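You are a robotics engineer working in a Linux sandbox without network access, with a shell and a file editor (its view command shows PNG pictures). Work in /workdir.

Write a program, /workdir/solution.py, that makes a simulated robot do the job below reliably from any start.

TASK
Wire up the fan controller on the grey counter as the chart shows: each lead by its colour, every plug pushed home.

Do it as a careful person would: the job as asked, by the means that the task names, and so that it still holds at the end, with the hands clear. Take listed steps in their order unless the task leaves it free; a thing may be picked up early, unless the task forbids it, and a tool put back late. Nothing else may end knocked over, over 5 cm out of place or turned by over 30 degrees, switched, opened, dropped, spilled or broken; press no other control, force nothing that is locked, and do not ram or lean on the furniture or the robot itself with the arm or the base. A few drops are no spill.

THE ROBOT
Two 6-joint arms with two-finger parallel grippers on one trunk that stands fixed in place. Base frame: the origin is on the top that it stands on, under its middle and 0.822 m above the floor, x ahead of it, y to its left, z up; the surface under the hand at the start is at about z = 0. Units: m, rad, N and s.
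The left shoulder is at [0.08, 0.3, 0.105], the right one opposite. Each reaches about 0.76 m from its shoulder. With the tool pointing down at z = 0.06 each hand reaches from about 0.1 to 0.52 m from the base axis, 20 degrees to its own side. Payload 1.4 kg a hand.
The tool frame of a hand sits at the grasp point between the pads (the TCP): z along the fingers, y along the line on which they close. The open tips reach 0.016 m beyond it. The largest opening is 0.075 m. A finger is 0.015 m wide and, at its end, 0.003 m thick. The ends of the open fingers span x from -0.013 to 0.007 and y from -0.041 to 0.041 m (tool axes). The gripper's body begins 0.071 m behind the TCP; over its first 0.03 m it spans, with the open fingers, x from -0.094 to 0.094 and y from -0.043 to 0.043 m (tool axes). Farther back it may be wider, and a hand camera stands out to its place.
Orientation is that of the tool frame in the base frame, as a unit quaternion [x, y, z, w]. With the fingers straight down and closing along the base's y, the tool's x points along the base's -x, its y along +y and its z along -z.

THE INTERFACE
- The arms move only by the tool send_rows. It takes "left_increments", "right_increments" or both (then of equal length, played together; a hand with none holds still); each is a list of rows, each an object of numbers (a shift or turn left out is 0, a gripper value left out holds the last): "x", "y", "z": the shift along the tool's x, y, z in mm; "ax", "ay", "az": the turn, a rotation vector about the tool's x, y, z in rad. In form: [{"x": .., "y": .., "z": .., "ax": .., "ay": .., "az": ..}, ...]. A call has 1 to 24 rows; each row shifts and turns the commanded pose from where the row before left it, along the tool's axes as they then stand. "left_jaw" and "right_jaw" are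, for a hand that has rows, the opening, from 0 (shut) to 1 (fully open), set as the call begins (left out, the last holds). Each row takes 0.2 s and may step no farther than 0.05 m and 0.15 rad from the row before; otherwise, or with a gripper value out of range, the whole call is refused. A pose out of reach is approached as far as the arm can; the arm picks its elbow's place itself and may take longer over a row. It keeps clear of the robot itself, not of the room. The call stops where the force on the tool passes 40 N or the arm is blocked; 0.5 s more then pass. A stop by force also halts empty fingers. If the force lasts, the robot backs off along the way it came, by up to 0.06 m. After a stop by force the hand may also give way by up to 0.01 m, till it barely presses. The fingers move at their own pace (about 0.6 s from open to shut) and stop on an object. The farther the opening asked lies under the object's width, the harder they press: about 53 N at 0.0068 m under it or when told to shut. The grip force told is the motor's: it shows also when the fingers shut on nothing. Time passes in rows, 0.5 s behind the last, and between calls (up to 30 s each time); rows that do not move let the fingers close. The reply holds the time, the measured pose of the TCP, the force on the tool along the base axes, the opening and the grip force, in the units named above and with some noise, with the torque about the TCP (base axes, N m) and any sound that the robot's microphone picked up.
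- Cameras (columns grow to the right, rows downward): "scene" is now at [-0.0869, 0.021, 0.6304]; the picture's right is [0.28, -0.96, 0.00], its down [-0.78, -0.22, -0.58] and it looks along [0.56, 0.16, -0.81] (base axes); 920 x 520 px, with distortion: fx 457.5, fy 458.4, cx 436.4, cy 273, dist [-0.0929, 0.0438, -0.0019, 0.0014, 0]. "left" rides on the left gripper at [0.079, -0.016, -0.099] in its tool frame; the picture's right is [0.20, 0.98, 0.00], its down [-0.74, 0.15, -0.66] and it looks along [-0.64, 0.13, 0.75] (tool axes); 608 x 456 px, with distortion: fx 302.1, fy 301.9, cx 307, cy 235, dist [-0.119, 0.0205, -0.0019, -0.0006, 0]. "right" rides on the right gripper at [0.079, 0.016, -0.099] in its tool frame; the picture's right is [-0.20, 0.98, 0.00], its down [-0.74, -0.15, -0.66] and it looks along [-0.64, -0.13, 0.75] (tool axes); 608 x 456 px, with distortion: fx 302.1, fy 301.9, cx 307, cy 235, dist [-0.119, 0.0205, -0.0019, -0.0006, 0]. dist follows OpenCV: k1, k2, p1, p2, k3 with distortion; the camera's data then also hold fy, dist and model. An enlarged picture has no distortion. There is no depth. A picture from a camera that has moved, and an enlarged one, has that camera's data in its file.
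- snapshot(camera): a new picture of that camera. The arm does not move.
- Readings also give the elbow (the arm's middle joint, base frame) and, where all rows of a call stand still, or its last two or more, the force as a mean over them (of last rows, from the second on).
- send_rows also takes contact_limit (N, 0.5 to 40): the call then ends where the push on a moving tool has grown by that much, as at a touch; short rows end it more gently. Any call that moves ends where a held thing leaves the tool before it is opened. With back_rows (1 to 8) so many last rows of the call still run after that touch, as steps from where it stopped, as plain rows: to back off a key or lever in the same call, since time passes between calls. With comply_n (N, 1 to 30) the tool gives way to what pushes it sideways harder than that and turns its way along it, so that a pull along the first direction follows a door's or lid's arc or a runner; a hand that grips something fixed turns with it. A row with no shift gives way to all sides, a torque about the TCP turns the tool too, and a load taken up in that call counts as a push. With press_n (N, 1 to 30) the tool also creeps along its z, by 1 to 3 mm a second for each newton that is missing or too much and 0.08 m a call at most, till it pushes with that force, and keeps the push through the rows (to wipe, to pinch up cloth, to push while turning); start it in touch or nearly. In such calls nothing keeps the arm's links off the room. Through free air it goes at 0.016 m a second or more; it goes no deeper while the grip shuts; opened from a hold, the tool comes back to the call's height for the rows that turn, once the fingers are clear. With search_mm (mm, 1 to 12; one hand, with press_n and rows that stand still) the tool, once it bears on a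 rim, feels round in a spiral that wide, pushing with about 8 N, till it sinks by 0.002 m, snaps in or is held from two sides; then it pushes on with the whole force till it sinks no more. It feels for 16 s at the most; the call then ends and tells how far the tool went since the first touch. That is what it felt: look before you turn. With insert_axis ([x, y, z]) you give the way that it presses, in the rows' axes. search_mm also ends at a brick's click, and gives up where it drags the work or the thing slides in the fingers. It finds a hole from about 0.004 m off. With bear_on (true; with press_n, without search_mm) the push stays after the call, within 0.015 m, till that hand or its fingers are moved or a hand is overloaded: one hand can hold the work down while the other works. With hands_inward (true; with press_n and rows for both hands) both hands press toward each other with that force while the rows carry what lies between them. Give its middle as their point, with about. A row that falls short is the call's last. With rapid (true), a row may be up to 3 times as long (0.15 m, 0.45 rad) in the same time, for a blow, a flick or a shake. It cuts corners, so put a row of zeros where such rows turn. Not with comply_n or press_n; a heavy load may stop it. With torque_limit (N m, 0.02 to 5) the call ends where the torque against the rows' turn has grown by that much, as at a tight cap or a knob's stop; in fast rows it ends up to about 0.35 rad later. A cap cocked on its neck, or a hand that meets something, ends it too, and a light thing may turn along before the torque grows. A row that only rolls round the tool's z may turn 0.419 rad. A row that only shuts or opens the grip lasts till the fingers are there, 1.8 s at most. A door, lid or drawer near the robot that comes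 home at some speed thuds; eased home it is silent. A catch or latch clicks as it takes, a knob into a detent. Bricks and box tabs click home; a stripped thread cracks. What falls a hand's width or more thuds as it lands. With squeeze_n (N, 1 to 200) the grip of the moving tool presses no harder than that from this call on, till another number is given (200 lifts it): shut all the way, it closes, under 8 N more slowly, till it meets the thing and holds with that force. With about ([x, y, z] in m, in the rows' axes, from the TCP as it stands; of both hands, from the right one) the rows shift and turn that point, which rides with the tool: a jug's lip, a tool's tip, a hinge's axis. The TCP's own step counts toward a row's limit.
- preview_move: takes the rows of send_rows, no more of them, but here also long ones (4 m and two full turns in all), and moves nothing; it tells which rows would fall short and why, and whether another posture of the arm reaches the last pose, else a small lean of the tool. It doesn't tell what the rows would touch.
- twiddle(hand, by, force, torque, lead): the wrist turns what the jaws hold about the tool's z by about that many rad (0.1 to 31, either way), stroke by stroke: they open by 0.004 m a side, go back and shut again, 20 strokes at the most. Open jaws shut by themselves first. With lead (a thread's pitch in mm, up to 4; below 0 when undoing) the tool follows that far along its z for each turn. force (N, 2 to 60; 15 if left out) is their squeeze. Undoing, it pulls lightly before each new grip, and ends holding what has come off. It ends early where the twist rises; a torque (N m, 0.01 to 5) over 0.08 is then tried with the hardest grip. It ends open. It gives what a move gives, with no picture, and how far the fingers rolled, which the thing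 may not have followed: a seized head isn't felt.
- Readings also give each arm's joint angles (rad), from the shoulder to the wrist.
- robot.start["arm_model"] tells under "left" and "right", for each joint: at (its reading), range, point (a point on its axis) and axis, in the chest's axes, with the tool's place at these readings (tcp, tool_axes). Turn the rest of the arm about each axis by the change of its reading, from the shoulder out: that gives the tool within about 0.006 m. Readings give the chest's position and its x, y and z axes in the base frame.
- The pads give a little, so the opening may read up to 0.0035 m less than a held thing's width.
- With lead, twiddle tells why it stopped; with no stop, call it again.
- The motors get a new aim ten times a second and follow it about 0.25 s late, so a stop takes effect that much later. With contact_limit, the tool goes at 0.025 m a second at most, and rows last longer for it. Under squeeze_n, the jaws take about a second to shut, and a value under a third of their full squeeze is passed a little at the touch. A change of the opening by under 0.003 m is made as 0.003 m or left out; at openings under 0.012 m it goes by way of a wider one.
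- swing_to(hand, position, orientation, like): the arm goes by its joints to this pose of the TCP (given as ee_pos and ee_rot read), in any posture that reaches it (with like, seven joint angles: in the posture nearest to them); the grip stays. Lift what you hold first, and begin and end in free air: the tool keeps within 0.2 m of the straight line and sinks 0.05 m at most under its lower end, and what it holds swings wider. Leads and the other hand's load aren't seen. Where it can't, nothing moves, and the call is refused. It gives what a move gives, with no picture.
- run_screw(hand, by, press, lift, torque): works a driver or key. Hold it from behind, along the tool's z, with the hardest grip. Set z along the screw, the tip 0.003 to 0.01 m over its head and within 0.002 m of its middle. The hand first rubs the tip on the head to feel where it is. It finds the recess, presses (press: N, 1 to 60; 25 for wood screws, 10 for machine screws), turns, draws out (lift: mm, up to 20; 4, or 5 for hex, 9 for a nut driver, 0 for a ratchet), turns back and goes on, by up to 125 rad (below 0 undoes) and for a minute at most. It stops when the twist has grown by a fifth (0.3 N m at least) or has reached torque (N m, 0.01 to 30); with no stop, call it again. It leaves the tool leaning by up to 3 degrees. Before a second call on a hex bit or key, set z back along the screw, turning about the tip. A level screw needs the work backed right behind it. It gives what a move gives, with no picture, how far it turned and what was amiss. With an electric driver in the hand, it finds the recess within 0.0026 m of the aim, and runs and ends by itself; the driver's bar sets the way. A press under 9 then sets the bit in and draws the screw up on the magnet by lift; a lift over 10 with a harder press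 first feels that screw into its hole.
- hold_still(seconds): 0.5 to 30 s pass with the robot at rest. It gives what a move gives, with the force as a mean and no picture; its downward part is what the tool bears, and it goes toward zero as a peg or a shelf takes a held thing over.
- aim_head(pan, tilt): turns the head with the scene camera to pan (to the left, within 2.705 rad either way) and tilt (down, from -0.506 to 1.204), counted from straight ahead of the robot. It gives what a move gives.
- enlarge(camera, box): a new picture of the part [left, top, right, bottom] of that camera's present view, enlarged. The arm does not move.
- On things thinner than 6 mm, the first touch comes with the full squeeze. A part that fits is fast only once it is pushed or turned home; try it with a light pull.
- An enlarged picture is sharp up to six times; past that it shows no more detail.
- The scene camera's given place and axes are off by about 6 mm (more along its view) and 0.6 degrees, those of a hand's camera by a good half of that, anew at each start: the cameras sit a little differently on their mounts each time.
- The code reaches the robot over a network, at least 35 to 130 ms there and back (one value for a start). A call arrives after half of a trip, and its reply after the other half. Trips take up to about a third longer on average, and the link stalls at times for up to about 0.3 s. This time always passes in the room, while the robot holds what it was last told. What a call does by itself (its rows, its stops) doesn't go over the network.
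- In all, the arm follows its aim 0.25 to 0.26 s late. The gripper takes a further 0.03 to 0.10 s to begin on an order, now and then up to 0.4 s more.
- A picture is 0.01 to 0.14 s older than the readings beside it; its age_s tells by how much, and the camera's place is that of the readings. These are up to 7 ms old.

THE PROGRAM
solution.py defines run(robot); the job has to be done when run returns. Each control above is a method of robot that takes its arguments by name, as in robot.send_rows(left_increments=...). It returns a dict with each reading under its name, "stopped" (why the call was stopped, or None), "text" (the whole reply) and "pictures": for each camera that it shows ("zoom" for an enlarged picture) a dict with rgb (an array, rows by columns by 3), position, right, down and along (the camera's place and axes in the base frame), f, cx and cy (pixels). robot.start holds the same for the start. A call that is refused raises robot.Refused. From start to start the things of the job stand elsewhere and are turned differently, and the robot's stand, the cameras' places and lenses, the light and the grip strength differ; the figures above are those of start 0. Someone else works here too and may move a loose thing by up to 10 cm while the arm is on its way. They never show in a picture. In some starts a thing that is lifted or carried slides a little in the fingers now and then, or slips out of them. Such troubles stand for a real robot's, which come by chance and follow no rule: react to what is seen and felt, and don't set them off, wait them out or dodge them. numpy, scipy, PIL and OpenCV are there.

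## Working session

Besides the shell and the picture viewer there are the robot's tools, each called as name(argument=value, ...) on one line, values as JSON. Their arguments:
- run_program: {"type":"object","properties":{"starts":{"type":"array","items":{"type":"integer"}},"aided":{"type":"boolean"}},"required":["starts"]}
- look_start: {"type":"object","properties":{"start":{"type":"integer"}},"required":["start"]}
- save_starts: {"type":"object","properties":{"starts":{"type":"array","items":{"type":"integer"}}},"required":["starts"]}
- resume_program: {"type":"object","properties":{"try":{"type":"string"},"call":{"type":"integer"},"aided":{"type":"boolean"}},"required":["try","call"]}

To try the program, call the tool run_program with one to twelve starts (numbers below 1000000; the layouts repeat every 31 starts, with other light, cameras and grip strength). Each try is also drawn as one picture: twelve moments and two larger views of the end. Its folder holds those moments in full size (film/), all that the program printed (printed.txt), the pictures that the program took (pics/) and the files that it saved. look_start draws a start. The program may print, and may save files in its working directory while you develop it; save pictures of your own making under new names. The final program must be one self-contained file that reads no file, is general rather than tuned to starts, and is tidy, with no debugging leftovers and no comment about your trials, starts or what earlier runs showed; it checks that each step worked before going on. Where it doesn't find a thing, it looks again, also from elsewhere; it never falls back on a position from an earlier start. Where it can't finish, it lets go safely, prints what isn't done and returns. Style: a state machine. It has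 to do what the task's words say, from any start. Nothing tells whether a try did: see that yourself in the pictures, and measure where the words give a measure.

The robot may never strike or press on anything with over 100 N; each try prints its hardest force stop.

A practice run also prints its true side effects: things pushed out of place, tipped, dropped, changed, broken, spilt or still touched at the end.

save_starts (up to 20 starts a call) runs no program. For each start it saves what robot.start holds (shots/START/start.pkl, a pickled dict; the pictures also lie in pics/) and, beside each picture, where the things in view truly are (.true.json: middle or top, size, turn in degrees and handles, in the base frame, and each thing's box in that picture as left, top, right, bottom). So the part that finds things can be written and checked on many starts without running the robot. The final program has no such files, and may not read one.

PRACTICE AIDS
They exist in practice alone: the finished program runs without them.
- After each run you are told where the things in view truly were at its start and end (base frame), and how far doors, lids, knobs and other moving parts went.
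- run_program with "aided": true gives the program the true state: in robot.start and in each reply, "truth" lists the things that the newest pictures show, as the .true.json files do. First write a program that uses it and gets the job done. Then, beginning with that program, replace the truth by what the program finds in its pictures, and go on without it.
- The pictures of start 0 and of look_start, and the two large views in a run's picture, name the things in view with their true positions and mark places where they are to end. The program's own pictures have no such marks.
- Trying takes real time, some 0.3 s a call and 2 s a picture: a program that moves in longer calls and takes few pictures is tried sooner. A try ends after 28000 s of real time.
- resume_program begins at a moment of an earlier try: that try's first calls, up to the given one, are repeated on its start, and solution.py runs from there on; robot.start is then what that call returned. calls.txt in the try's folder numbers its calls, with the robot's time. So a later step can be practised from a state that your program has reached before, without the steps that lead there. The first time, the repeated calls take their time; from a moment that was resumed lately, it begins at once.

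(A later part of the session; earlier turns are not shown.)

```bash
cd /workdir && wc -l dev/parts/* && cat dev/parts/00_head.py dev/parts/10_kin.py
```

```text
  104 dev/parts/00_head.py
   82 dev/parts/10_kin.py
  388 dev/parts/20_vision.py
  154 dev/parts/30_arm.py
  145 dev/parts/40_world.py
  414 dev/parts/50_job.py
 1287 total
"""Wires the fan controller: each plug is picked up, stood upright in the fingers and pushed into its socket."""
import re
from dataclasses import dataclass
from itertools import product

import cv2
import numpy as np
from numpy.linalg import norm
from scipy.spatial.transform import Rotation

# The chart, in an order that keeps the finished arches of cable on the far side of the working arm.
WIRING = [("red", "controller POWER", "battery POWER"), ("blue", "controller FAN", "blower FAN"),
          ("white", "controller ALARM", "buzzer ALARM"), ("green", "controller MEAT", "hub MEAT"),
          ("yellow", "controller PIT", "hub PIT"), ("orange", "battery LIGHT", "grill LIGHT")]

# The leads: hue range in degrees, and the measures of their plugs.
HUES = {"red": (-14, 12), "orange": (17, 35), "yellow": (39, 76), "green": (115, 160), "blue": (205, 240)}
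PIN_LENGTH = {"yellow": 0.014, "green": 0.014, "white": 0.014, "blue": 0.010, "red": 0.010, "orange": 0.010}
PIN_RADIUS = {"yellow": 0.00175, "green": 0.00175, "white": 0.00175, "blue": 0.00275, "red": 0.00275, "orange": 0.00275}
BODY, RADIUS, CORNER_RADIUS = 0.028, 0.0056, 0.006
BOOT = [(-0.0295, 0.0038), (-0.037, 0.0029)]  # two places along the boot, from the body's front, and its radii there
TETHER = 0.31  # how far from its seated end a lead's free plug may be taken

# The screwed-down devices, measured from the controller's middle socket: sockets (x, y), blocks (x0, x1, y0, y1, top).
RING_RADIUS, TOP = 0.0095, 0.040
SOCKETS = {
    "controller PIT": (0, 0.1), "controller MEAT": (0, 0.05), "controller ALARM": (0, 0),
    "controller FAN": (0, -0.05), "controller POWER": (0, -0.1),
    "hub PIT": (0.1825, 0.249), "hub MEAT": (0.1825, 0.193), "buzzer ALARM": (0.1825, 0.0705),
    "blower FAN": (0.1825, -0.0595), "battery POWER": (0.1825, -0.1915), "battery LIGHT": (0.1825, -0.2475),
    "grill LIGHT": (0.1825, -0.369)}
CASES = np.array([(-0.034, 0.075, -0.124, 0.124, TOP), (0.149, 0.222, 0.162, 0.279, TOP),
                  (0.149, 0.222, 0.033, 0.107, TOP), (0.149, 0.222, -0.099, -0.018, TOP),
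                  (0.149, 0.222, -0.278, -0.160, TOP), (0.149, 0.222, -0.405, -0.331, TOP)])
TABS = np.array([(0.008, 0.032, -0.146, 0.146, 0.005), (0.173, 0.198, -0.427, 0.301, 0.005)])
BACKDROP = np.array([(0.230, 0.290, 0.239, 0.259, 0.135), (0.230, 0.290, 0.183, 0.203, 0.135),  # probes
                     (0.222, 0.262, 0.048, 0.092, 0.07), (0.222, 0.295, -0.138, -0.020, 0.045),  # beacon, blower
                     (0.220, 0.290, -0.379, -0.359, 0.14), (0.265, 0.325, -0.397, -0.341, 0.135),  # lamp
                     (0.285, 0.400, -0.300, 0.220, 0.50)])  # chart

# The robot: links, joint ranges, and what stands on the counter (base frame).
SIDE = {"left": 1, "right": -1}
UPPER_ARM, FOREARM, FOREARM_BEND, WRIST, HAND = 0.264, 0.2522, 0.2403, 0.074, np.array([0.044, 0.0, 0.166])
JOINT_LOW = np.array([-2.58, -1.535, 0.55, -1.535, -1.535, -2.059])
JOINT_HIGH = np.array([2.58, 2.059, 3.054, 1.535, 1.535, 2.059])
WRIST_STIFFNESS = np.array([13.0, 11.0, 9.0])
JOINT_LAG = np.array([2.0, 5.0, 4.0, 9.0, 9.0, 8.0]) / 1000  # how far friction leaves a joint behind its command
PARK = {"left": np.array([1.2, -0.1, 1.4, 1.3, 0.0, 0.0]), "right": np.array([-0.9, -0.2, 1.5, 1.4, 0.0, 0.0])}
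ROBOT_FEET = np.array([(0.0, 0.125, 0.24, 0.36, 0.165), (0.0, 0.125, -0.36, -0.24, 0.165),
                       (0.02, 0.10, 0.20, 0.40, 0.02), (0.02, 0.10, -0.40, -0.20, 0.02),
                       (-0.10, 0.07, -0.07, 0.07, 0.70)])

# The hand (tool frame): edges of an open finger, balls (x, y, z, radius) that fill a finger and the rest.
FINGER_EDGES = np.array([
    [[0.0045, 0.0373, 0.0158], [-0.0036, 0.0373, 0.0159]], [[-0.0033, 0.0373, 0.0164], [-0.0134, 0.0375, 0.0061]],
    [[0.0072, 0.0368, 0.0152], [0.0070, 0.0387, -0.0199]], [[0.0072, 0.0402, 0.0144], [0.0069, 0.0442, -0.0069]]])
FINGER_BALLS = np.vstack([[(0.001, 0.002, 0.011, 0.004), (0.001, 0.004, -0.020, 0.006), (-0.003, 0.012, -0.050, 0.012)],
                          np.linspace((-0.012, 0.002, 0.001, 0.004), (-0.086, 0.008, -0.068, 0.006), 7)])
HAND_BALLS = np.array([(x, y, -0.092, 0.02) for x in (-0.074, -0.044, -0.012) for y in (-0.023, 0.023)]
                      + [(-0.044, 0, -0.13, 0.04), (-0.044, 0, -0.18, 0.04), (0.04, 0, -0.11, 0.02),
                         (0.088, -0.012, -0.11, 0.02), (0.088, 0.012, -0.11, 0.02)])
PINCH = np.array([0.001, 0.0, 0.011])  # where the pads hold a plug
REACH = 0.021  # how far the plug's body is to stand out from there
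FULL_OPENING, PICK_OPENING = 0.075, 0.024
LIGHT_GRIP, FIRM_GRIP = 1.5, 200
PICK_TILTS = np.radians([33, 24, 14])  # the more the hand is tilted, the less the plug has to be turned later
INSERT_TILTS = np.radians(np.arange(11, 37, 3))
STEEPEST_TILT, GREATEST_LEAN = np.radians([40, 34])

# How far off a held plug may be from the expected reach, offset, side, angle and slew.
DOUBT_TAKEN = np.array([0.005, 0.002, 0.0012, 0.10, 0.04])
DOUBT_FIRM = np.array([0.002, 0.002, 0.0010, 0.04, 0.02])
DOUBT_SLIPPED = np.array([0.007, 0.004, 0.0012, 0.35, 0.04])

UP = np.array([0.0, 0.0, 1.0])


class Setback(Exception):
    """A step did not work; the job goes on from a fresh look."""


def unit(vectors):
    return vectors / np.maximum(norm(vectors, axis=-1, keepdims=True), 1e-12)


def ramp(values, zero, one):
    return np.clip((values - zero) / (one - zero), 0, 1)


def wrap(angle):
    return (angle + np.pi) % (2 * np.pi) - np.pi


def lattice(*values):
    """Every combination of these values, one to a row."""
    return np.stack(np.meshgrid(*values), axis=-1).reshape(-1, len(values))


def bearing(vector):
    return np.arctan2(vector[1], vector[0])


def direction(heading, rise=0.0):
    return np.stack([np.cos(heading) * np.cos(rise), np.sin(heading) * np.cos(rise), np.sin(rise) + 0 * heading], axis=-1)


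# --------------------------------------------------------------------------- kinematics

def about(axis, angle):
    """Rotation about the x (0), y (1) or z (2) axis."""
    i, j = (axis + 1) % 3, (axis + 2) % 3
    matrix = np.eye(3)
    matrix[i, i] = matrix[j, j] = np.cos(angle)
    matrix[j, i], matrix[i, j] = np.sin(angle), -np.sin(angle)
    return matrix


def turn_between(start, end):
    """The shortest rotation that takes one direction to another."""
    axis = np.cross(start, end)
    return Rotation.from_rotvec(unit(axis) * np.arctan2(norm(axis), start @ end)).as_matrix()


def tool_axes(heading, tilt):
    """Fingers down with the camera's side toward heading; a positive tilt raises the camera."""
    return about(2, heading) @ about(1, -tilt) @ about(0, np.pi)


def shoulder(hand):
    return np.array([0.06, 0.3 * SIDE[hand], 0.105])


def forward(hand, joints):
    swing, lift, elbow, pitch, yaw, roll = joints
    reach = sum(length * np.array([np.sin(angle), 0, np.cos(angle)]) for length, angle in (
        (UPPER_ARM, lift), (FOREARM, lift + elbow - FOREARM_BEND), (WRIST, lift + elbow + pitch)))
    axes = about(2, swing) @ about(1, lift + elbow + pitch) @ about(0, yaw) @ about(2, roll)
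    return shoulder(hand) + about(2, swing) @ (reach + [0.02, 0, 0]) + axes @ HAND, axes


def inverse(hand, place, axes, spare=0.0):
    """Joint angles for a tool pose, or None unless every joint has that much to spare."""
    wrist = place - axes @ HAND - shoulder(hand)
    swing = bearing(wrist)
    local = about(2, -swing) @ axes
    pitch = np.arctan2(local[0, 2], local[2, 2]) % (2 * np.pi)
    out, up = norm(wrist[:2]) - 0.02 - WRIST * np.sin(pitch), wrist[2] - WRIST * np.cos(pitch)
    cosine = (out ** 2 + up ** 2 - UPPER_ARM ** 2 - FOREARM ** 2) / (2 * UPPER_ARM * FOREARM)
    if abs(cosine) > 1 or norm(wrist[:2]) < 0.07:
        return None
    bend = np.arccos(cosine)
    lift = np.arctan2(out, up) - np.arctan2(FOREARM * np.sin(bend), UPPER_ARM + FOREARM * cosine)
    joints = np.array([swing, lift, bend + FOREARM_BEND, pitch - lift - bend - FOREARM_BEND,
                       np.arcsin(np.clip(-local[1, 2], -1, 1)), np.arctan2(local[1, 0], local[1, 1])])
    return joints if np.all((joints > JOINT_LOW + spare) & (joints < JOINT_HIGH - spare)) else None


def jacobian(hand, joints, point):
    """How a point of the tool moves with each joint."""
    places = np.array([place + axes @ point for place, axes in (
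        forward(hand, joints + 1e-5 * step) for step in np.eye(7, 6))])
    return (places[:6] - places[6]).T / 1e-5


def at_height(hand, joints, height):
    """The same arm with its tool at this height, by the shoulder and the elbow alone."""
    joints = joints.copy()
    goal = np.array([*forward(hand, joints)[0][:2], height])
    for _ in range(5):
        slopes = jacobian(hand, joints, np.zeros(3))[:, 1:3]
        joints[1:3] += np.clip(np.linalg.lstsq(slopes, goal - forward(hand, joints)[0], rcond=None)[0], -0.3, 0.3)
    return np.clip(joints, JOINT_LOW + 0.02, JOINT_HIGH - 0.02)


def hand_balls(place, axes, opening):
    """Centres and radii of balls that fill the hand."""
    finger = FINGER_BALLS + [0, opening / 2, 0, 0]
    balls = np.vstack([finger, finger * [1, -1, 1, 1], HAND_BALLS])
    return place + balls[:, :3] @ axes.T, balls[:, 3]


def block_distance(points, blocks):
    """Distance of each point from the nearest block."""
    low = np.column_stack([blocks[:, 0], blocks[:, 2], -np.ones(len(blocks))])
    outside = np.maximum(low - points[..., None, :], points[..., None, :] - blocks[:, [1, 3, 4]])
    return (norm(np.maximum(outside, 0), axis=-1) + np.minimum(outside.max(axis=-1), 0)).min(axis=-1)
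```

```bash
cd /workdir && cat dev/parts/20_vision.py
```

```text
# --------------------------------------------------------------------------- pictures

class View:
    """A picture with its pinhole camera."""

    def __init__(self, rgb, origin, axes, focal, centre):
        self.rgb, self.origin, self.axes = rgb, np.array(origin, float), np.array(axes, float)
        self.focal, self.centre = float(focal), np.array(centre, float)

    @classmethod
    def of(cls, picture):
        return cls(np.asarray(picture["rgb"], np.float32), picture["position"],
                   [picture["right"], picture["down"], picture["along"]],
                   picture["f"], (picture["cx"], picture["cy"]))

    def project(self, points):
        local = (np.asarray(points, float) - self.origin) @ self.axes.T
        return self.centre + self.focal * local[..., :2] / np.maximum(local[..., 2:], 1e-3)

    def ray(self, pixels):
        flat = (np.asarray(pixels, float) - self.centre) / self.focal
        return unit(flat @ self.axes[:2] + self.axes[2])

    def at_height(self, pixels, height):
        ray = self.ray(pixels)
        return self.origin + ray * (height - self.origin[2]) / np.minimum(ray[..., 2:], -1e-3)

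    def scale(self, point):
        """Pixels to a metre at this point."""
        return self.focal / max((point - self.origin) @ self.axes[2], 0.02)

    def shows(self, points, border=0):
        pixels = self.project(points)
        return np.all((pixels > border) & (pixels < np.array(self.rgb.shape[1::-1]) - border), axis=-1)

    def colour_map(self, colour, grey, shaded=False):
        """How much each pixel looks like that lead (0 to 1); grey is the counter's colour in this camera."""
        rgb = np.minimum(cv2.GaussianBlur(self.rgb, (0, 0), 0.7) / grey, 255 / grey.max()).astype(np.float32)
        hue, saturation, value = cv2.split(cv2.cvtColor(rgb, cv2.COLOR_RGB2HSV))
        if colour == "white":
            if shaded:
                return ramp(value, 0.15, 0.3) * ramp(saturation, 0.45, 0.3)
            return ramp(rgb.mean(axis=2), 1.14, 1.36) * ramp(saturation, 0.30, 0.20)
        low, high = HUES[colour]
        hue = (hue + 60) % 360 - 60
        return (ramp(hue, low - 3, low + 2) * ramp(hue, high + 3, high - 2)
                * ramp(saturation * np.maximum(value, 1), 0.2, 0.4) * ramp(value, 0.2, 0.4))

    def edge_map(self, floor=0.035):
        """Edge tensors (xx, xy, yy) that reach 1 on any clear edge, faint or strong."""
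        image = cv2.GaussianBlur(np.sqrt(self.rgb + 10), (0, 0), 1.2)
        dx, dy = (cv2.Sobel(image, cv2.CV_32F, i, 1 - i, scale=0.125) for i in (1, 0))
        tensor = np.dstack([(a * b).mean(axis=2) for a, b in ((dx, dx), (dx, dy), (dy, dy))])
        strongest = cv2.dilate(tensor[..., 0] + tensor[..., 2], np.ones((7, 7), np.uint8))
        return tensor / (strongest + floor ** 2)[..., None]


def stitch(views):
    """One view from several overlapping enlargements of the same camera, brought to the first one's exposure."""
    focal = views[0].focal
    low = np.min([-view.centre / view.focal for view in views], axis=0)
    high = np.max([(np.array(view.rgb.shape[1::-1]) - view.centre) / view.focal for view in views], axis=0)
    width, height = ((high - low) * focal).astype(int)
    rgb = np.zeros((height, width, 3), np.float32)
    for view in views:
        scale = focal / view.focal
        placing = np.column_stack([scale * np.eye(2), -low * focal - scale * view.centre])
        part = cv2.warpAffine(view.rgb + 1, placing, (width, height), borderValue=(np.nan,) * 3)
        inside = np.isfinite(part[..., 0])
        shared = inside & (rgb[..., 0] > 0)
        rgb[inside] = part[inside] * (np.median(rgb[shared] / part[shared], axis=0) if shared.any() else 1)
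    return View(rgb, views[0].origin, views[0].axes, focal, -low * focal)


def sample(image, pixels):
    flat = pixels.reshape(len(pixels), -1, 2).astype(np.float32)
    return cv2.remap(image, flat, None, cv2.INTER_LINEAR).reshape(pixels.shape[:-1] + image.shape[2:])


def widen(edges, sigma):
    """An edge map whose edges are felt from farther off."""
    return cv2.GaussianBlur(edges, (0, 0), sigma) * np.hypot(1, sigma / 1.2) if sigma else edges


def edge_support(edges, starts, ends, count):
    """Mean edge strength along image segments, counting only edges that run along them."""
    steps = (np.arange(count)[:, None] + 0.5) / count
    tensor = sample(edges, starts[..., None, :] + (ends - starts)[..., None, :] * steps).mean(axis=-2)
    dx, dy = np.moveaxis(unit(ends - starts), -1, 0)
    return tensor[..., 0] * dy * dy - 2 * tensor[..., 1] * dx * dy + tensor[..., 2] * dx * dx


def climb(score, start, spread, rounds=10, count=160):
    """Cross-entropy search for the parameters with the highest score."""
    random = np.random.default_rng(1)
    best = mean = np.array(start, float)
    spread = np.array(spread, float)
    shape, top = np.eye(len(mean)), -np.inf
    for _ in range(rounds):
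        steps = random.standard_normal((count, len(mean))) @ np.linalg.cholesky(shape).T
        trials = np.vstack([best, mean, mean + steps * spread])
        scores = score(trials)
        order = np.argsort(-scores)[:count // 7]
        best, top = trials[order[0]], scores[order[0]]
        offsets = (trials[order] - mean) / spread
        shape = 0.25 * shape + 0.75 * offsets.T @ offsets / len(order) + 1e-10 * np.eye(len(mean))
        mean = trials[order].mean(axis=0)
    return best, top


# --------------------------------------------------------------------------- plugs in pictures

def facing_frame(view, centres, axes):
    """Unit vectors across a plug: one sideways in the picture, one toward the camera."""
    side = unit(np.cross(axes, view.origin - centres))
    return side, np.cross(side, axes)


def outline_score(view, mask, centres, axes, gap):
    """How well plug bodies (axes point to the pin) fill a colour map, with gap metres of play."""
    side, toward = facing_frame(view, centres, axes)
    slant = np.sum(axes * unit(view.origin - centres), axis=1)[:, None]
    stretch = 1 / np.sqrt(np.maximum(1 - slant ** 2, 0.15))
    along, cap = np.linspace(-1, 1, 6) * (BODY / 2 - 0.002), np.array([-0.7, 0, 0.7])

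    def colour(lengthwise, across, depth=0.0):
        lengthwise, across, depth = (np.broadcast_to(part, np.broadcast(lengthwise, across, depth, slant).shape)
                                     for part in (lengthwise, across, depth))
        points = (centres[:, None] + lengthwise[..., None] * axes[:, None]
                  + across[..., None] * side[:, None] + depth[..., None] * toward[:, None])
        return sample(mask, view.project(points)).mean(axis=1)

    def end(sign, shift):
        bulge = -sign * np.sign(slant) * np.sqrt(1 - cap ** 2) * RADIUS
        return sign * (BODY / 2 + shift * stretch), cap * RADIUS, bulge

    flanks = [colour(along, sign * (RADIUS - gap)) - colour(along, sign * (RADIUS + gap)) for sign in (1, -1)]
    front = colour(*end(1, -gap)) - colour(*end(1, gap))
    shoulders = colour(*end(-1, -gap)) - sum(colour(-BODY / 2 - (gap + 0.002) * stretch, sign * (RADIUS + 0.0003))
                                             for sign in (1, -1)) / 2
    tail = colour(-BODY / 2 - np.array([0.004, 0.008, 0.012, 0.016]), 0.0)
    nose = colour(BODY / 2 + RADIUS * abs(slant) * stretch + np.array([0.004, 0.008]), 0.0)
    return (1.5 * sum(flanks) + 1.5 * front + shoulders + 1.5 * tail + colour(along, 0.0) - 0.7 * nose) / 8


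def find_plugs(view, mask, resting_place, depth_doubt=0.002):
    """All plug-shaped parts of a colour map, best first, as (score, centre, axis).

    resting_place(pixel) tells where a plug seen at that pixel would lie.
    """
    thickness = cv2.distanceTransform((mask > 0.4).astype(np.uint8), cv2.DIST_L2, 5)
    smooth = cv2.GaussianBlur(thickness, (0, 0), 1.5)
    rows, columns = np.nonzero((smooth >= cv2.dilate(smooth, np.ones((5, 5), np.uint8))) & (thickness > 2))
    seeds = []
    for index in np.argsort(-thickness[rows, columns]):
        place = resting_place(np.array([columns[index], rows[index]]))
        if place is None or not 0.0031 < thickness[rows[index], columns[index]] / view.scale(place) < 0.011:
            continue
        if len(seeds) < 40 and all(norm(place - other) > 0.009 for other in seeds):
            seeds.append(place)
    heading, rise, shift = (grid.ravel() for grid in np.meshgrid(
        np.radians(np.arange(0, 360, 10)), [0, -0.6, -1.1], np.linspace(-0.009, 0.009, 7)))
    found = []
    for seed in seeds:
        axes = direction(heading, rise)
        centres = seed + shift[:, None] * axes
        scores = outline_score(view, mask, centres, axes, 0.002) + 0.05 * rise
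        best = scores.argmax()
        if scores[best] < 0.45:
            continue
        basis = np.vstack([view.axes[:2], unit(seed - view.origin)])

        def score(trials, gap):
            return (outline_score(view, mask, centres[best] + trials[:, :3] @ basis, direction(*trials[:, 3:].T), gap)
                    - 0.01 * (trials[:, 2] / depth_doubt) ** 2 - 0.08 * abs(trials[:, 4]))

        pose = [0, 0, 0, heading[best], rise[best]]
        pose, _ = climb(lambda t: score(t, 0.0014), pose, [0.002, 0.002, depth_doubt, 0.12, 0.2], 6, 100)
        value = score(pose[None], 0.0018)[0]
        pose, _ = climb(lambda t: score(t, 0.0007), pose, [0.0007, 0.0007, depth_doubt / 2, 0.04, 0.1], 6, 100)
        found.append((value, centres[best] + pose[:3] @ basis, direction(*pose[3:])))
    found.sort(key=lambda plug: -plug[0])
    distinct = []
    for plug in found:
        if all(norm(view.project(plug[1]) - view.project(other[1])) > 0.0095 * view.scale(plug[1])
               for other in distinct):
            distinct.append(plug)
    return distinct


def fit_hand_camera(views):
    """Where a hand camera truly sits (tool frame), from the edges of the open fingers; also the fit's score."""
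    edges = sum(view.edge_map() for view in views) / len(views)
    lines = np.concatenate([FINGER_EDGES, FINGER_EDGES * [1, -1, 1]])

    def score(shifts, edges):
        ends = views[0].project(lines - shifts[:, None, None, :])
        return edge_support(edges, ends[:, :, 0], ends[:, :, 1], 12).mean(axis=1)

    grid = lattice(*[np.linspace(-0.012, 0.012, 21)] * 3)
    fits = [climb(lambda shifts: score(shifts, edges), shift, [0.0007] * 3, 6, 80)
            for shift in grid[np.argsort(-score(grid, widen(edges, 3)))[:8]]]
    shift, value = max(fits, key=lambda fit: fit[1])
    return views[0].origin + shift, value


def ridge_points(view, fronts, axes, rolls, behind):
    """The picture's points of a plug's four nearest ridges, at these distances behind its front."""
    side, toward = facing_frame(view, fronts, axes)
    turns = (wrap(6 * rolls[:, None]) / 6 + np.arange(4) * np.pi / 3)[..., None]
    corners = fronts[:, None] + CORNER_RADIUS * (np.cos(turns) * side[:, None] + np.sin(turns) * toward[:, None])
    return [view.project(corners - length * axes[:, None]) for length in behind]


def plug_edges(view, edges, colour, fronts, axes, rolls, bare):
    """How well a plug's sides (so far as they are bare), ridges, ends, pin and boot lie on edges, and none on its faces."""
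    front, near, farther, middle, back = ridge_points(view, fronts, axes, rolls, (0, 0.002, 0.0035, bare * BODY, BODY))
    sideways = facing_frame(view, fronts, axes)[0][:, None] * [[1], [-1]]
    root, tip, heel, tail = (view.project((fronts + along * axes)[:, None] + radius * sideways) for along, radius in (
        (0.3 * PIN_LENGTH[colour], PIN_RADIUS[colour]), (PIN_LENGTH[colour] - 0.002, PIN_RADIUS[colour]), *BOOT))

    def lengthwise(starts, ends):
        return edge_support(edges, starts, ends, 10).mean(axis=1)

    def crosswise(corners):
        return np.average(edge_support(edges, corners[:, :3], corners[:, 1:], 6), axis=1,
                          weights=norm(np.diff(corners, axis=1), axis=-1) + 1e-6)

    return (2 * lengthwise(front[:, ::3], middle[:, ::3]) + 1.5 * lengthwise(front[:, 1:3], back[:, 1:3])
            + lengthwise(root, tip) + 2.5 * crosswise(front) + bare * (1.8 * crosswise(back) + lengthwise(heel, tail))
            - 1.2 * np.maximum(crosswise(near), crosswise(farther))) / (7 + 2.8 * bare)


def plug_likeness(view, edges, mask, colour, fronts, axes, rolls, bare, gap=0.0012):
    """How well a plug fits a close picture: its edges, its colour, and how sharply that ends at its sides and front."""
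    side, toward = facing_frame(view, fronts, axes)
    slant = np.sign(np.sum(axes * (view.origin - fronts), axis=1))[:, None]
    along, across = np.tile([0.15, 0.45, 0.75], 2) * bare * BODY, np.repeat([1, -1], 3)
    cap = np.array([-0.8, -0.55, 0.55, 0.8])

    def tint(lengthwise, sideways, depth):
        points = (fronts[:, None] + lengthwise[:, None] * axes[:, None]
                  + sideways[:, None] * side[:, None] + depth[..., None] * toward[:, None])
        return sample(mask, view.project(points)).mean(axis=1)

    bulge = -slant * np.sqrt(1 - cap ** 2) * RADIUS
    sides = tint(-along, across * (RADIUS - gap), 0 * along) - tint(-along, across * (RADIUS + gap), 0 * along)
    front = tint(0 * cap - gap, cap * RADIUS, bulge) - tint(0 * cap + gap, cap * RADIUS, bulge)
    face = tint(-np.array([gap, gap, *along[:3]]), np.array([-0.2, 0.2, 0, 0, 0]) * RADIUS, np.full(5, RADIUS))
    shape = plug_edges(view, edges, colour, fronts, axes, rolls, bare)
    return shape + 0.4 * np.maximum((sides + front) / 2, shape) + 0.4 * (face - 1)


def fit_loose_plug(view, mask, colour, centre, axis, reach, turn, depth_doubt):
    """Centre, axis and score of the plug that lies within reach of centre and within a turn of axis."""
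    edges, sight = view.edge_map(), unit(centre - view.origin)
    coarse, wide = (widen(edges, size * view.scale(centre)) for size in (0.001, 0.0005))

    def pose(trials):
        return centre + trials[:, :3] @ [[1, 0, 0], [0, 1, 0], sight], direction(*trials[:, 3:5].T)

    def likeness(trials, edges):
        centres, axes = pose(trials)
        return plug_likeness(view, edges, mask, colour, centres + BODY / 2 * axes, axes, trials[:, 5], 1)

    def score(trials, edges):
        return (likeness(trials, edges) - 0.02 * (trials[:, 2] / depth_doubt) ** 2 - 0.15 * abs(trials[:, 4])
                - 2 * norm(trials[:, :2], axis=1))

    span = np.arange(-reach, reach, 0.0017)
    grid = lattice(span, span, [0], bearing(axis) + np.arange(-turn, turn + 0.01, 0.15), [0, -0.6], [0.25])
    grid = grid[(norm(grid[:, :2], axis=1) < reach) & (sample(mask, view.project(pose(grid)[0][None]))[0] > 0.3)]
    if not len(grid):
        return centre, axis, 0
    scores = np.concatenate([score(part, coarse) for part in np.array_split(grid, 1 + len(grid) // 4000)])
    fits = []
    for _ in range(4):
        trial = grid[scores.argmax()]
        scores[norm((grid - trial) * [1, 1, 0, 0.01, 0.01, 0], axis=1) < 0.004] = -1
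        trial, _ = climb(lambda t: score(t, wide), trial, [0.001, 0.001, depth_doubt, 0.07, 0.2, 0.3], 8, 120)
        fits.append(climb(lambda t: score(t, edges), trial, [0.0003, 0.0003, depth_doubt / 3, 0.015, 0.07, 0.08], 8, 120))
        if fits[-1][1] > 0.85:
            break
    trial = max(fits, key=lambda fit: fit[1])[0][None]
    return *(part[0] for part in pose(trial)), likeness(trial, edges)[0]


def held_pose(trials):
    """Front face centre and axis (tool frame) of a plug in the fingers, from reach, offset, side, angle and slew."""
    reach, offset, side, angle, slew = trials.T[:5]
    axes = unit(np.stack([np.sin(angle), slew, np.cos(angle)], axis=-1))
    across = np.stack([np.cos(angle), 0 * angle, -np.sin(angle)], axis=-1)
    return PINCH + reach[:, None] * axes + offset[:, None] * across + side[:, None] * [0, 1, 0], axes


def fit_held_plug(view, mask, colour, usual, doubt):
    """Pose parameters of the plug in the fingers (view in the tool frame), and the fit's score.

    The usual pose is kept unless the picture speaks against it.
    """
    edges = view.edge_map()
    wide = widen(edges, 3)

    def likeness(trials, edges):
        return plug_likeness(view, edges, mask, colour, *held_pose(trials), trials[:, 5], 0.4)

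    def score(trials, edges):
        return likeness(trials, edges) - 0.02 * (((trials - usual)[:, :5] / doubt) ** 2).sum(axis=1)

    def refine(pose):
        pose, _ = climb(lambda t: score(t, wide), pose, [0.0012, 0.0015, 0.0006, min(doubt[3], 0.1), 0.02, 0.15], 8)
        return climb(lambda t: score(t, edges), pose, [0.0005, 0.0008, 0.0002, 0.04, 0.01, 0.05], 10)

    fits = [(usual, score(usual[None], edges)[0] + 0.04), refine(usual)]
    if fits[1][1] < 0.9:
        trials = usual + np.random.default_rng(1).standard_normal((8000, 6)) * [*doubt * [1.3, 0.7, 0.7, 1, 0.7], 1]
        fits += [refine(trial) for trial in trials[np.argsort(-score(trials, widen(edges, 5)))[:2]]]
    pose = max(fits, key=lambda fit: fit[1])[0]
    return pose, likeness(pose[None], edges)[0]


# --------------------------------------------------------------------------- sockets in pictures

def ring_points(centres, leans, radius, count=48):
    turns = np.linspace(0, 2 * np.pi, count, endpoint=False)
    flat = np.stack([np.cos(turns), np.sin(turns)], axis=-1) * radius
    return centres[:, None] + np.concatenate([np.broadcast_to(flat, (len(centres), count, 2)),
                                              -(leans @ flat.T)[..., None]], axis=-1)


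def fit_ring(view, guess, reach, hidden):
    """Centre and upward normal of the socket's ring near guess, and the share of its rim that was seen.

    hidden marks the pixels that the held plug and the fingers cover.
    """
    edges = view.edge_map(0.02) * ~hidden[..., None]
    blue = np.log(cv2.GaussianBlur(view.rgb[..., 2], (0, 0), 1.5) + 20)
    sight = unit(guess - view.origin)
    basis = np.vstack([view.axes[:2], sight])

    def score(trials, edges, gap):
        centres, leans = guess + trials[:, :3] @ basis, trials[:, 3:]
        rim, inner, outer = (view.project(ring_points(centres, leans, RING_RADIUS + shift)) for shift in (0, -gap, gap))
        tangent = unit(np.roll(rim, -1, axis=1) - np.roll(rim, 1, axis=1))
        brighter = ramp(sample(blue, inner) - sample(blue, outer), 0, 0.05)
        return (edge_support(edges, rim - tangent, rim + tangent, 1) * (0.3 + 0.7 * brighter)).mean(axis=1)

    span = np.arange(-reach, reach, 0.0007)
    grid = lattice(span, span, np.linspace(-0.012, 0.012, 3) if reach > 0.01 else [0], [0], [0])
    wide = widen(edges, 0.0006 * view.scale(guess))
    scores = np.concatenate([score(part, wide, 0.0015) for part in np.array_split(grid, 1 + len(grid) // 8000)])
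    fits = []
    for _ in range(3):
        pose = grid[scores.argmax()]
        scores[norm(grid[:, :2] - pose[:2], axis=1) < 0.004] = -1
        pose, _ = climb(lambda t: score(t, wide, 0.0012), pose, [0.0005, 0.0005, 0.006, 0.06, 0.06], 6, 120)
        fits.append(climb(lambda t: score(t, edges, 0.0008), pose, [0.0002, 0.0002, 0.002, 0.02, 0.02], 10, 120))
        if fits[-1][1] > 0.6:
            break
    pose, value = max(fits, key=lambda fit: fit[1])
    return guess + pose[:3] @ basis, unit(np.array([*pose[3:], 1])), value


def fit_panel(view):
    """Place of the controller's middle socket, the turn of the panel and the fit's score, from the scene picture."""
    step = 0.001
    xs, ys = np.arange(0.15, 0.72, step), np.arange(-0.45, 0.70, step)
    plane = np.stack(np.broadcast_arrays(xs[:, None], ys, TOP), axis=-1)
    top_view = sample(view.rgb.min(axis=2), view.project(plane))
    radius = np.hypot(*np.mgrid[-13:14, -13:14]) * step
    ring = (ramp(radius, RING_RADIUS + 0.0007, RING_RADIUS - 0.0007) * ramp(radius, 0.001, 0.004)).astype(np.float32)
    likeness = np.maximum(np.pad(cv2.matchTemplate(top_view, ring, cv2.TM_CCOEFF_NORMED), 13), 0) ** 2
    layout = np.array(list(SOCKETS.values()))

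    def score(trials, image):
        cos, sin = trials[:, 3:] * np.cos(trials[:, 2:3]), trials[:, 3:] * np.sin(trials[:, 2:3])
        x = trials[:, :1] + cos * layout[:, 0] - sin * layout[:, 1]
        y = trials[:, 1:2] + sin * layout[:, 0] + cos * layout[:, 1]
        return sample(image, np.stack([y - ys[0], x - xs[0]], axis=-1) / step).mean(axis=1)

    grid = lattice(np.arange(0.18, 0.48, 0.004), np.arange(-0.05, 0.40, 0.004), np.linspace(-0.2, 0.2, 21), [1])
    wide = cv2.GaussianBlur(cv2.dilate(likeness, np.ones((5, 5), np.uint8)), (0, 0), 2)
    scores = np.concatenate([score(part, wide) for part in np.array_split(grid, 10)])
    pose, _ = climb(lambda trials: score(trials, wide), grid[scores.argmax()], [0.002, 0.002, 0.01, 0.01], 6)
    pose, value = climb(lambda trials: score(trials, likeness), pose, [0.001, 0.001, 0.004, 0.004], 8)
    return pose[:2], pose[2], value
```

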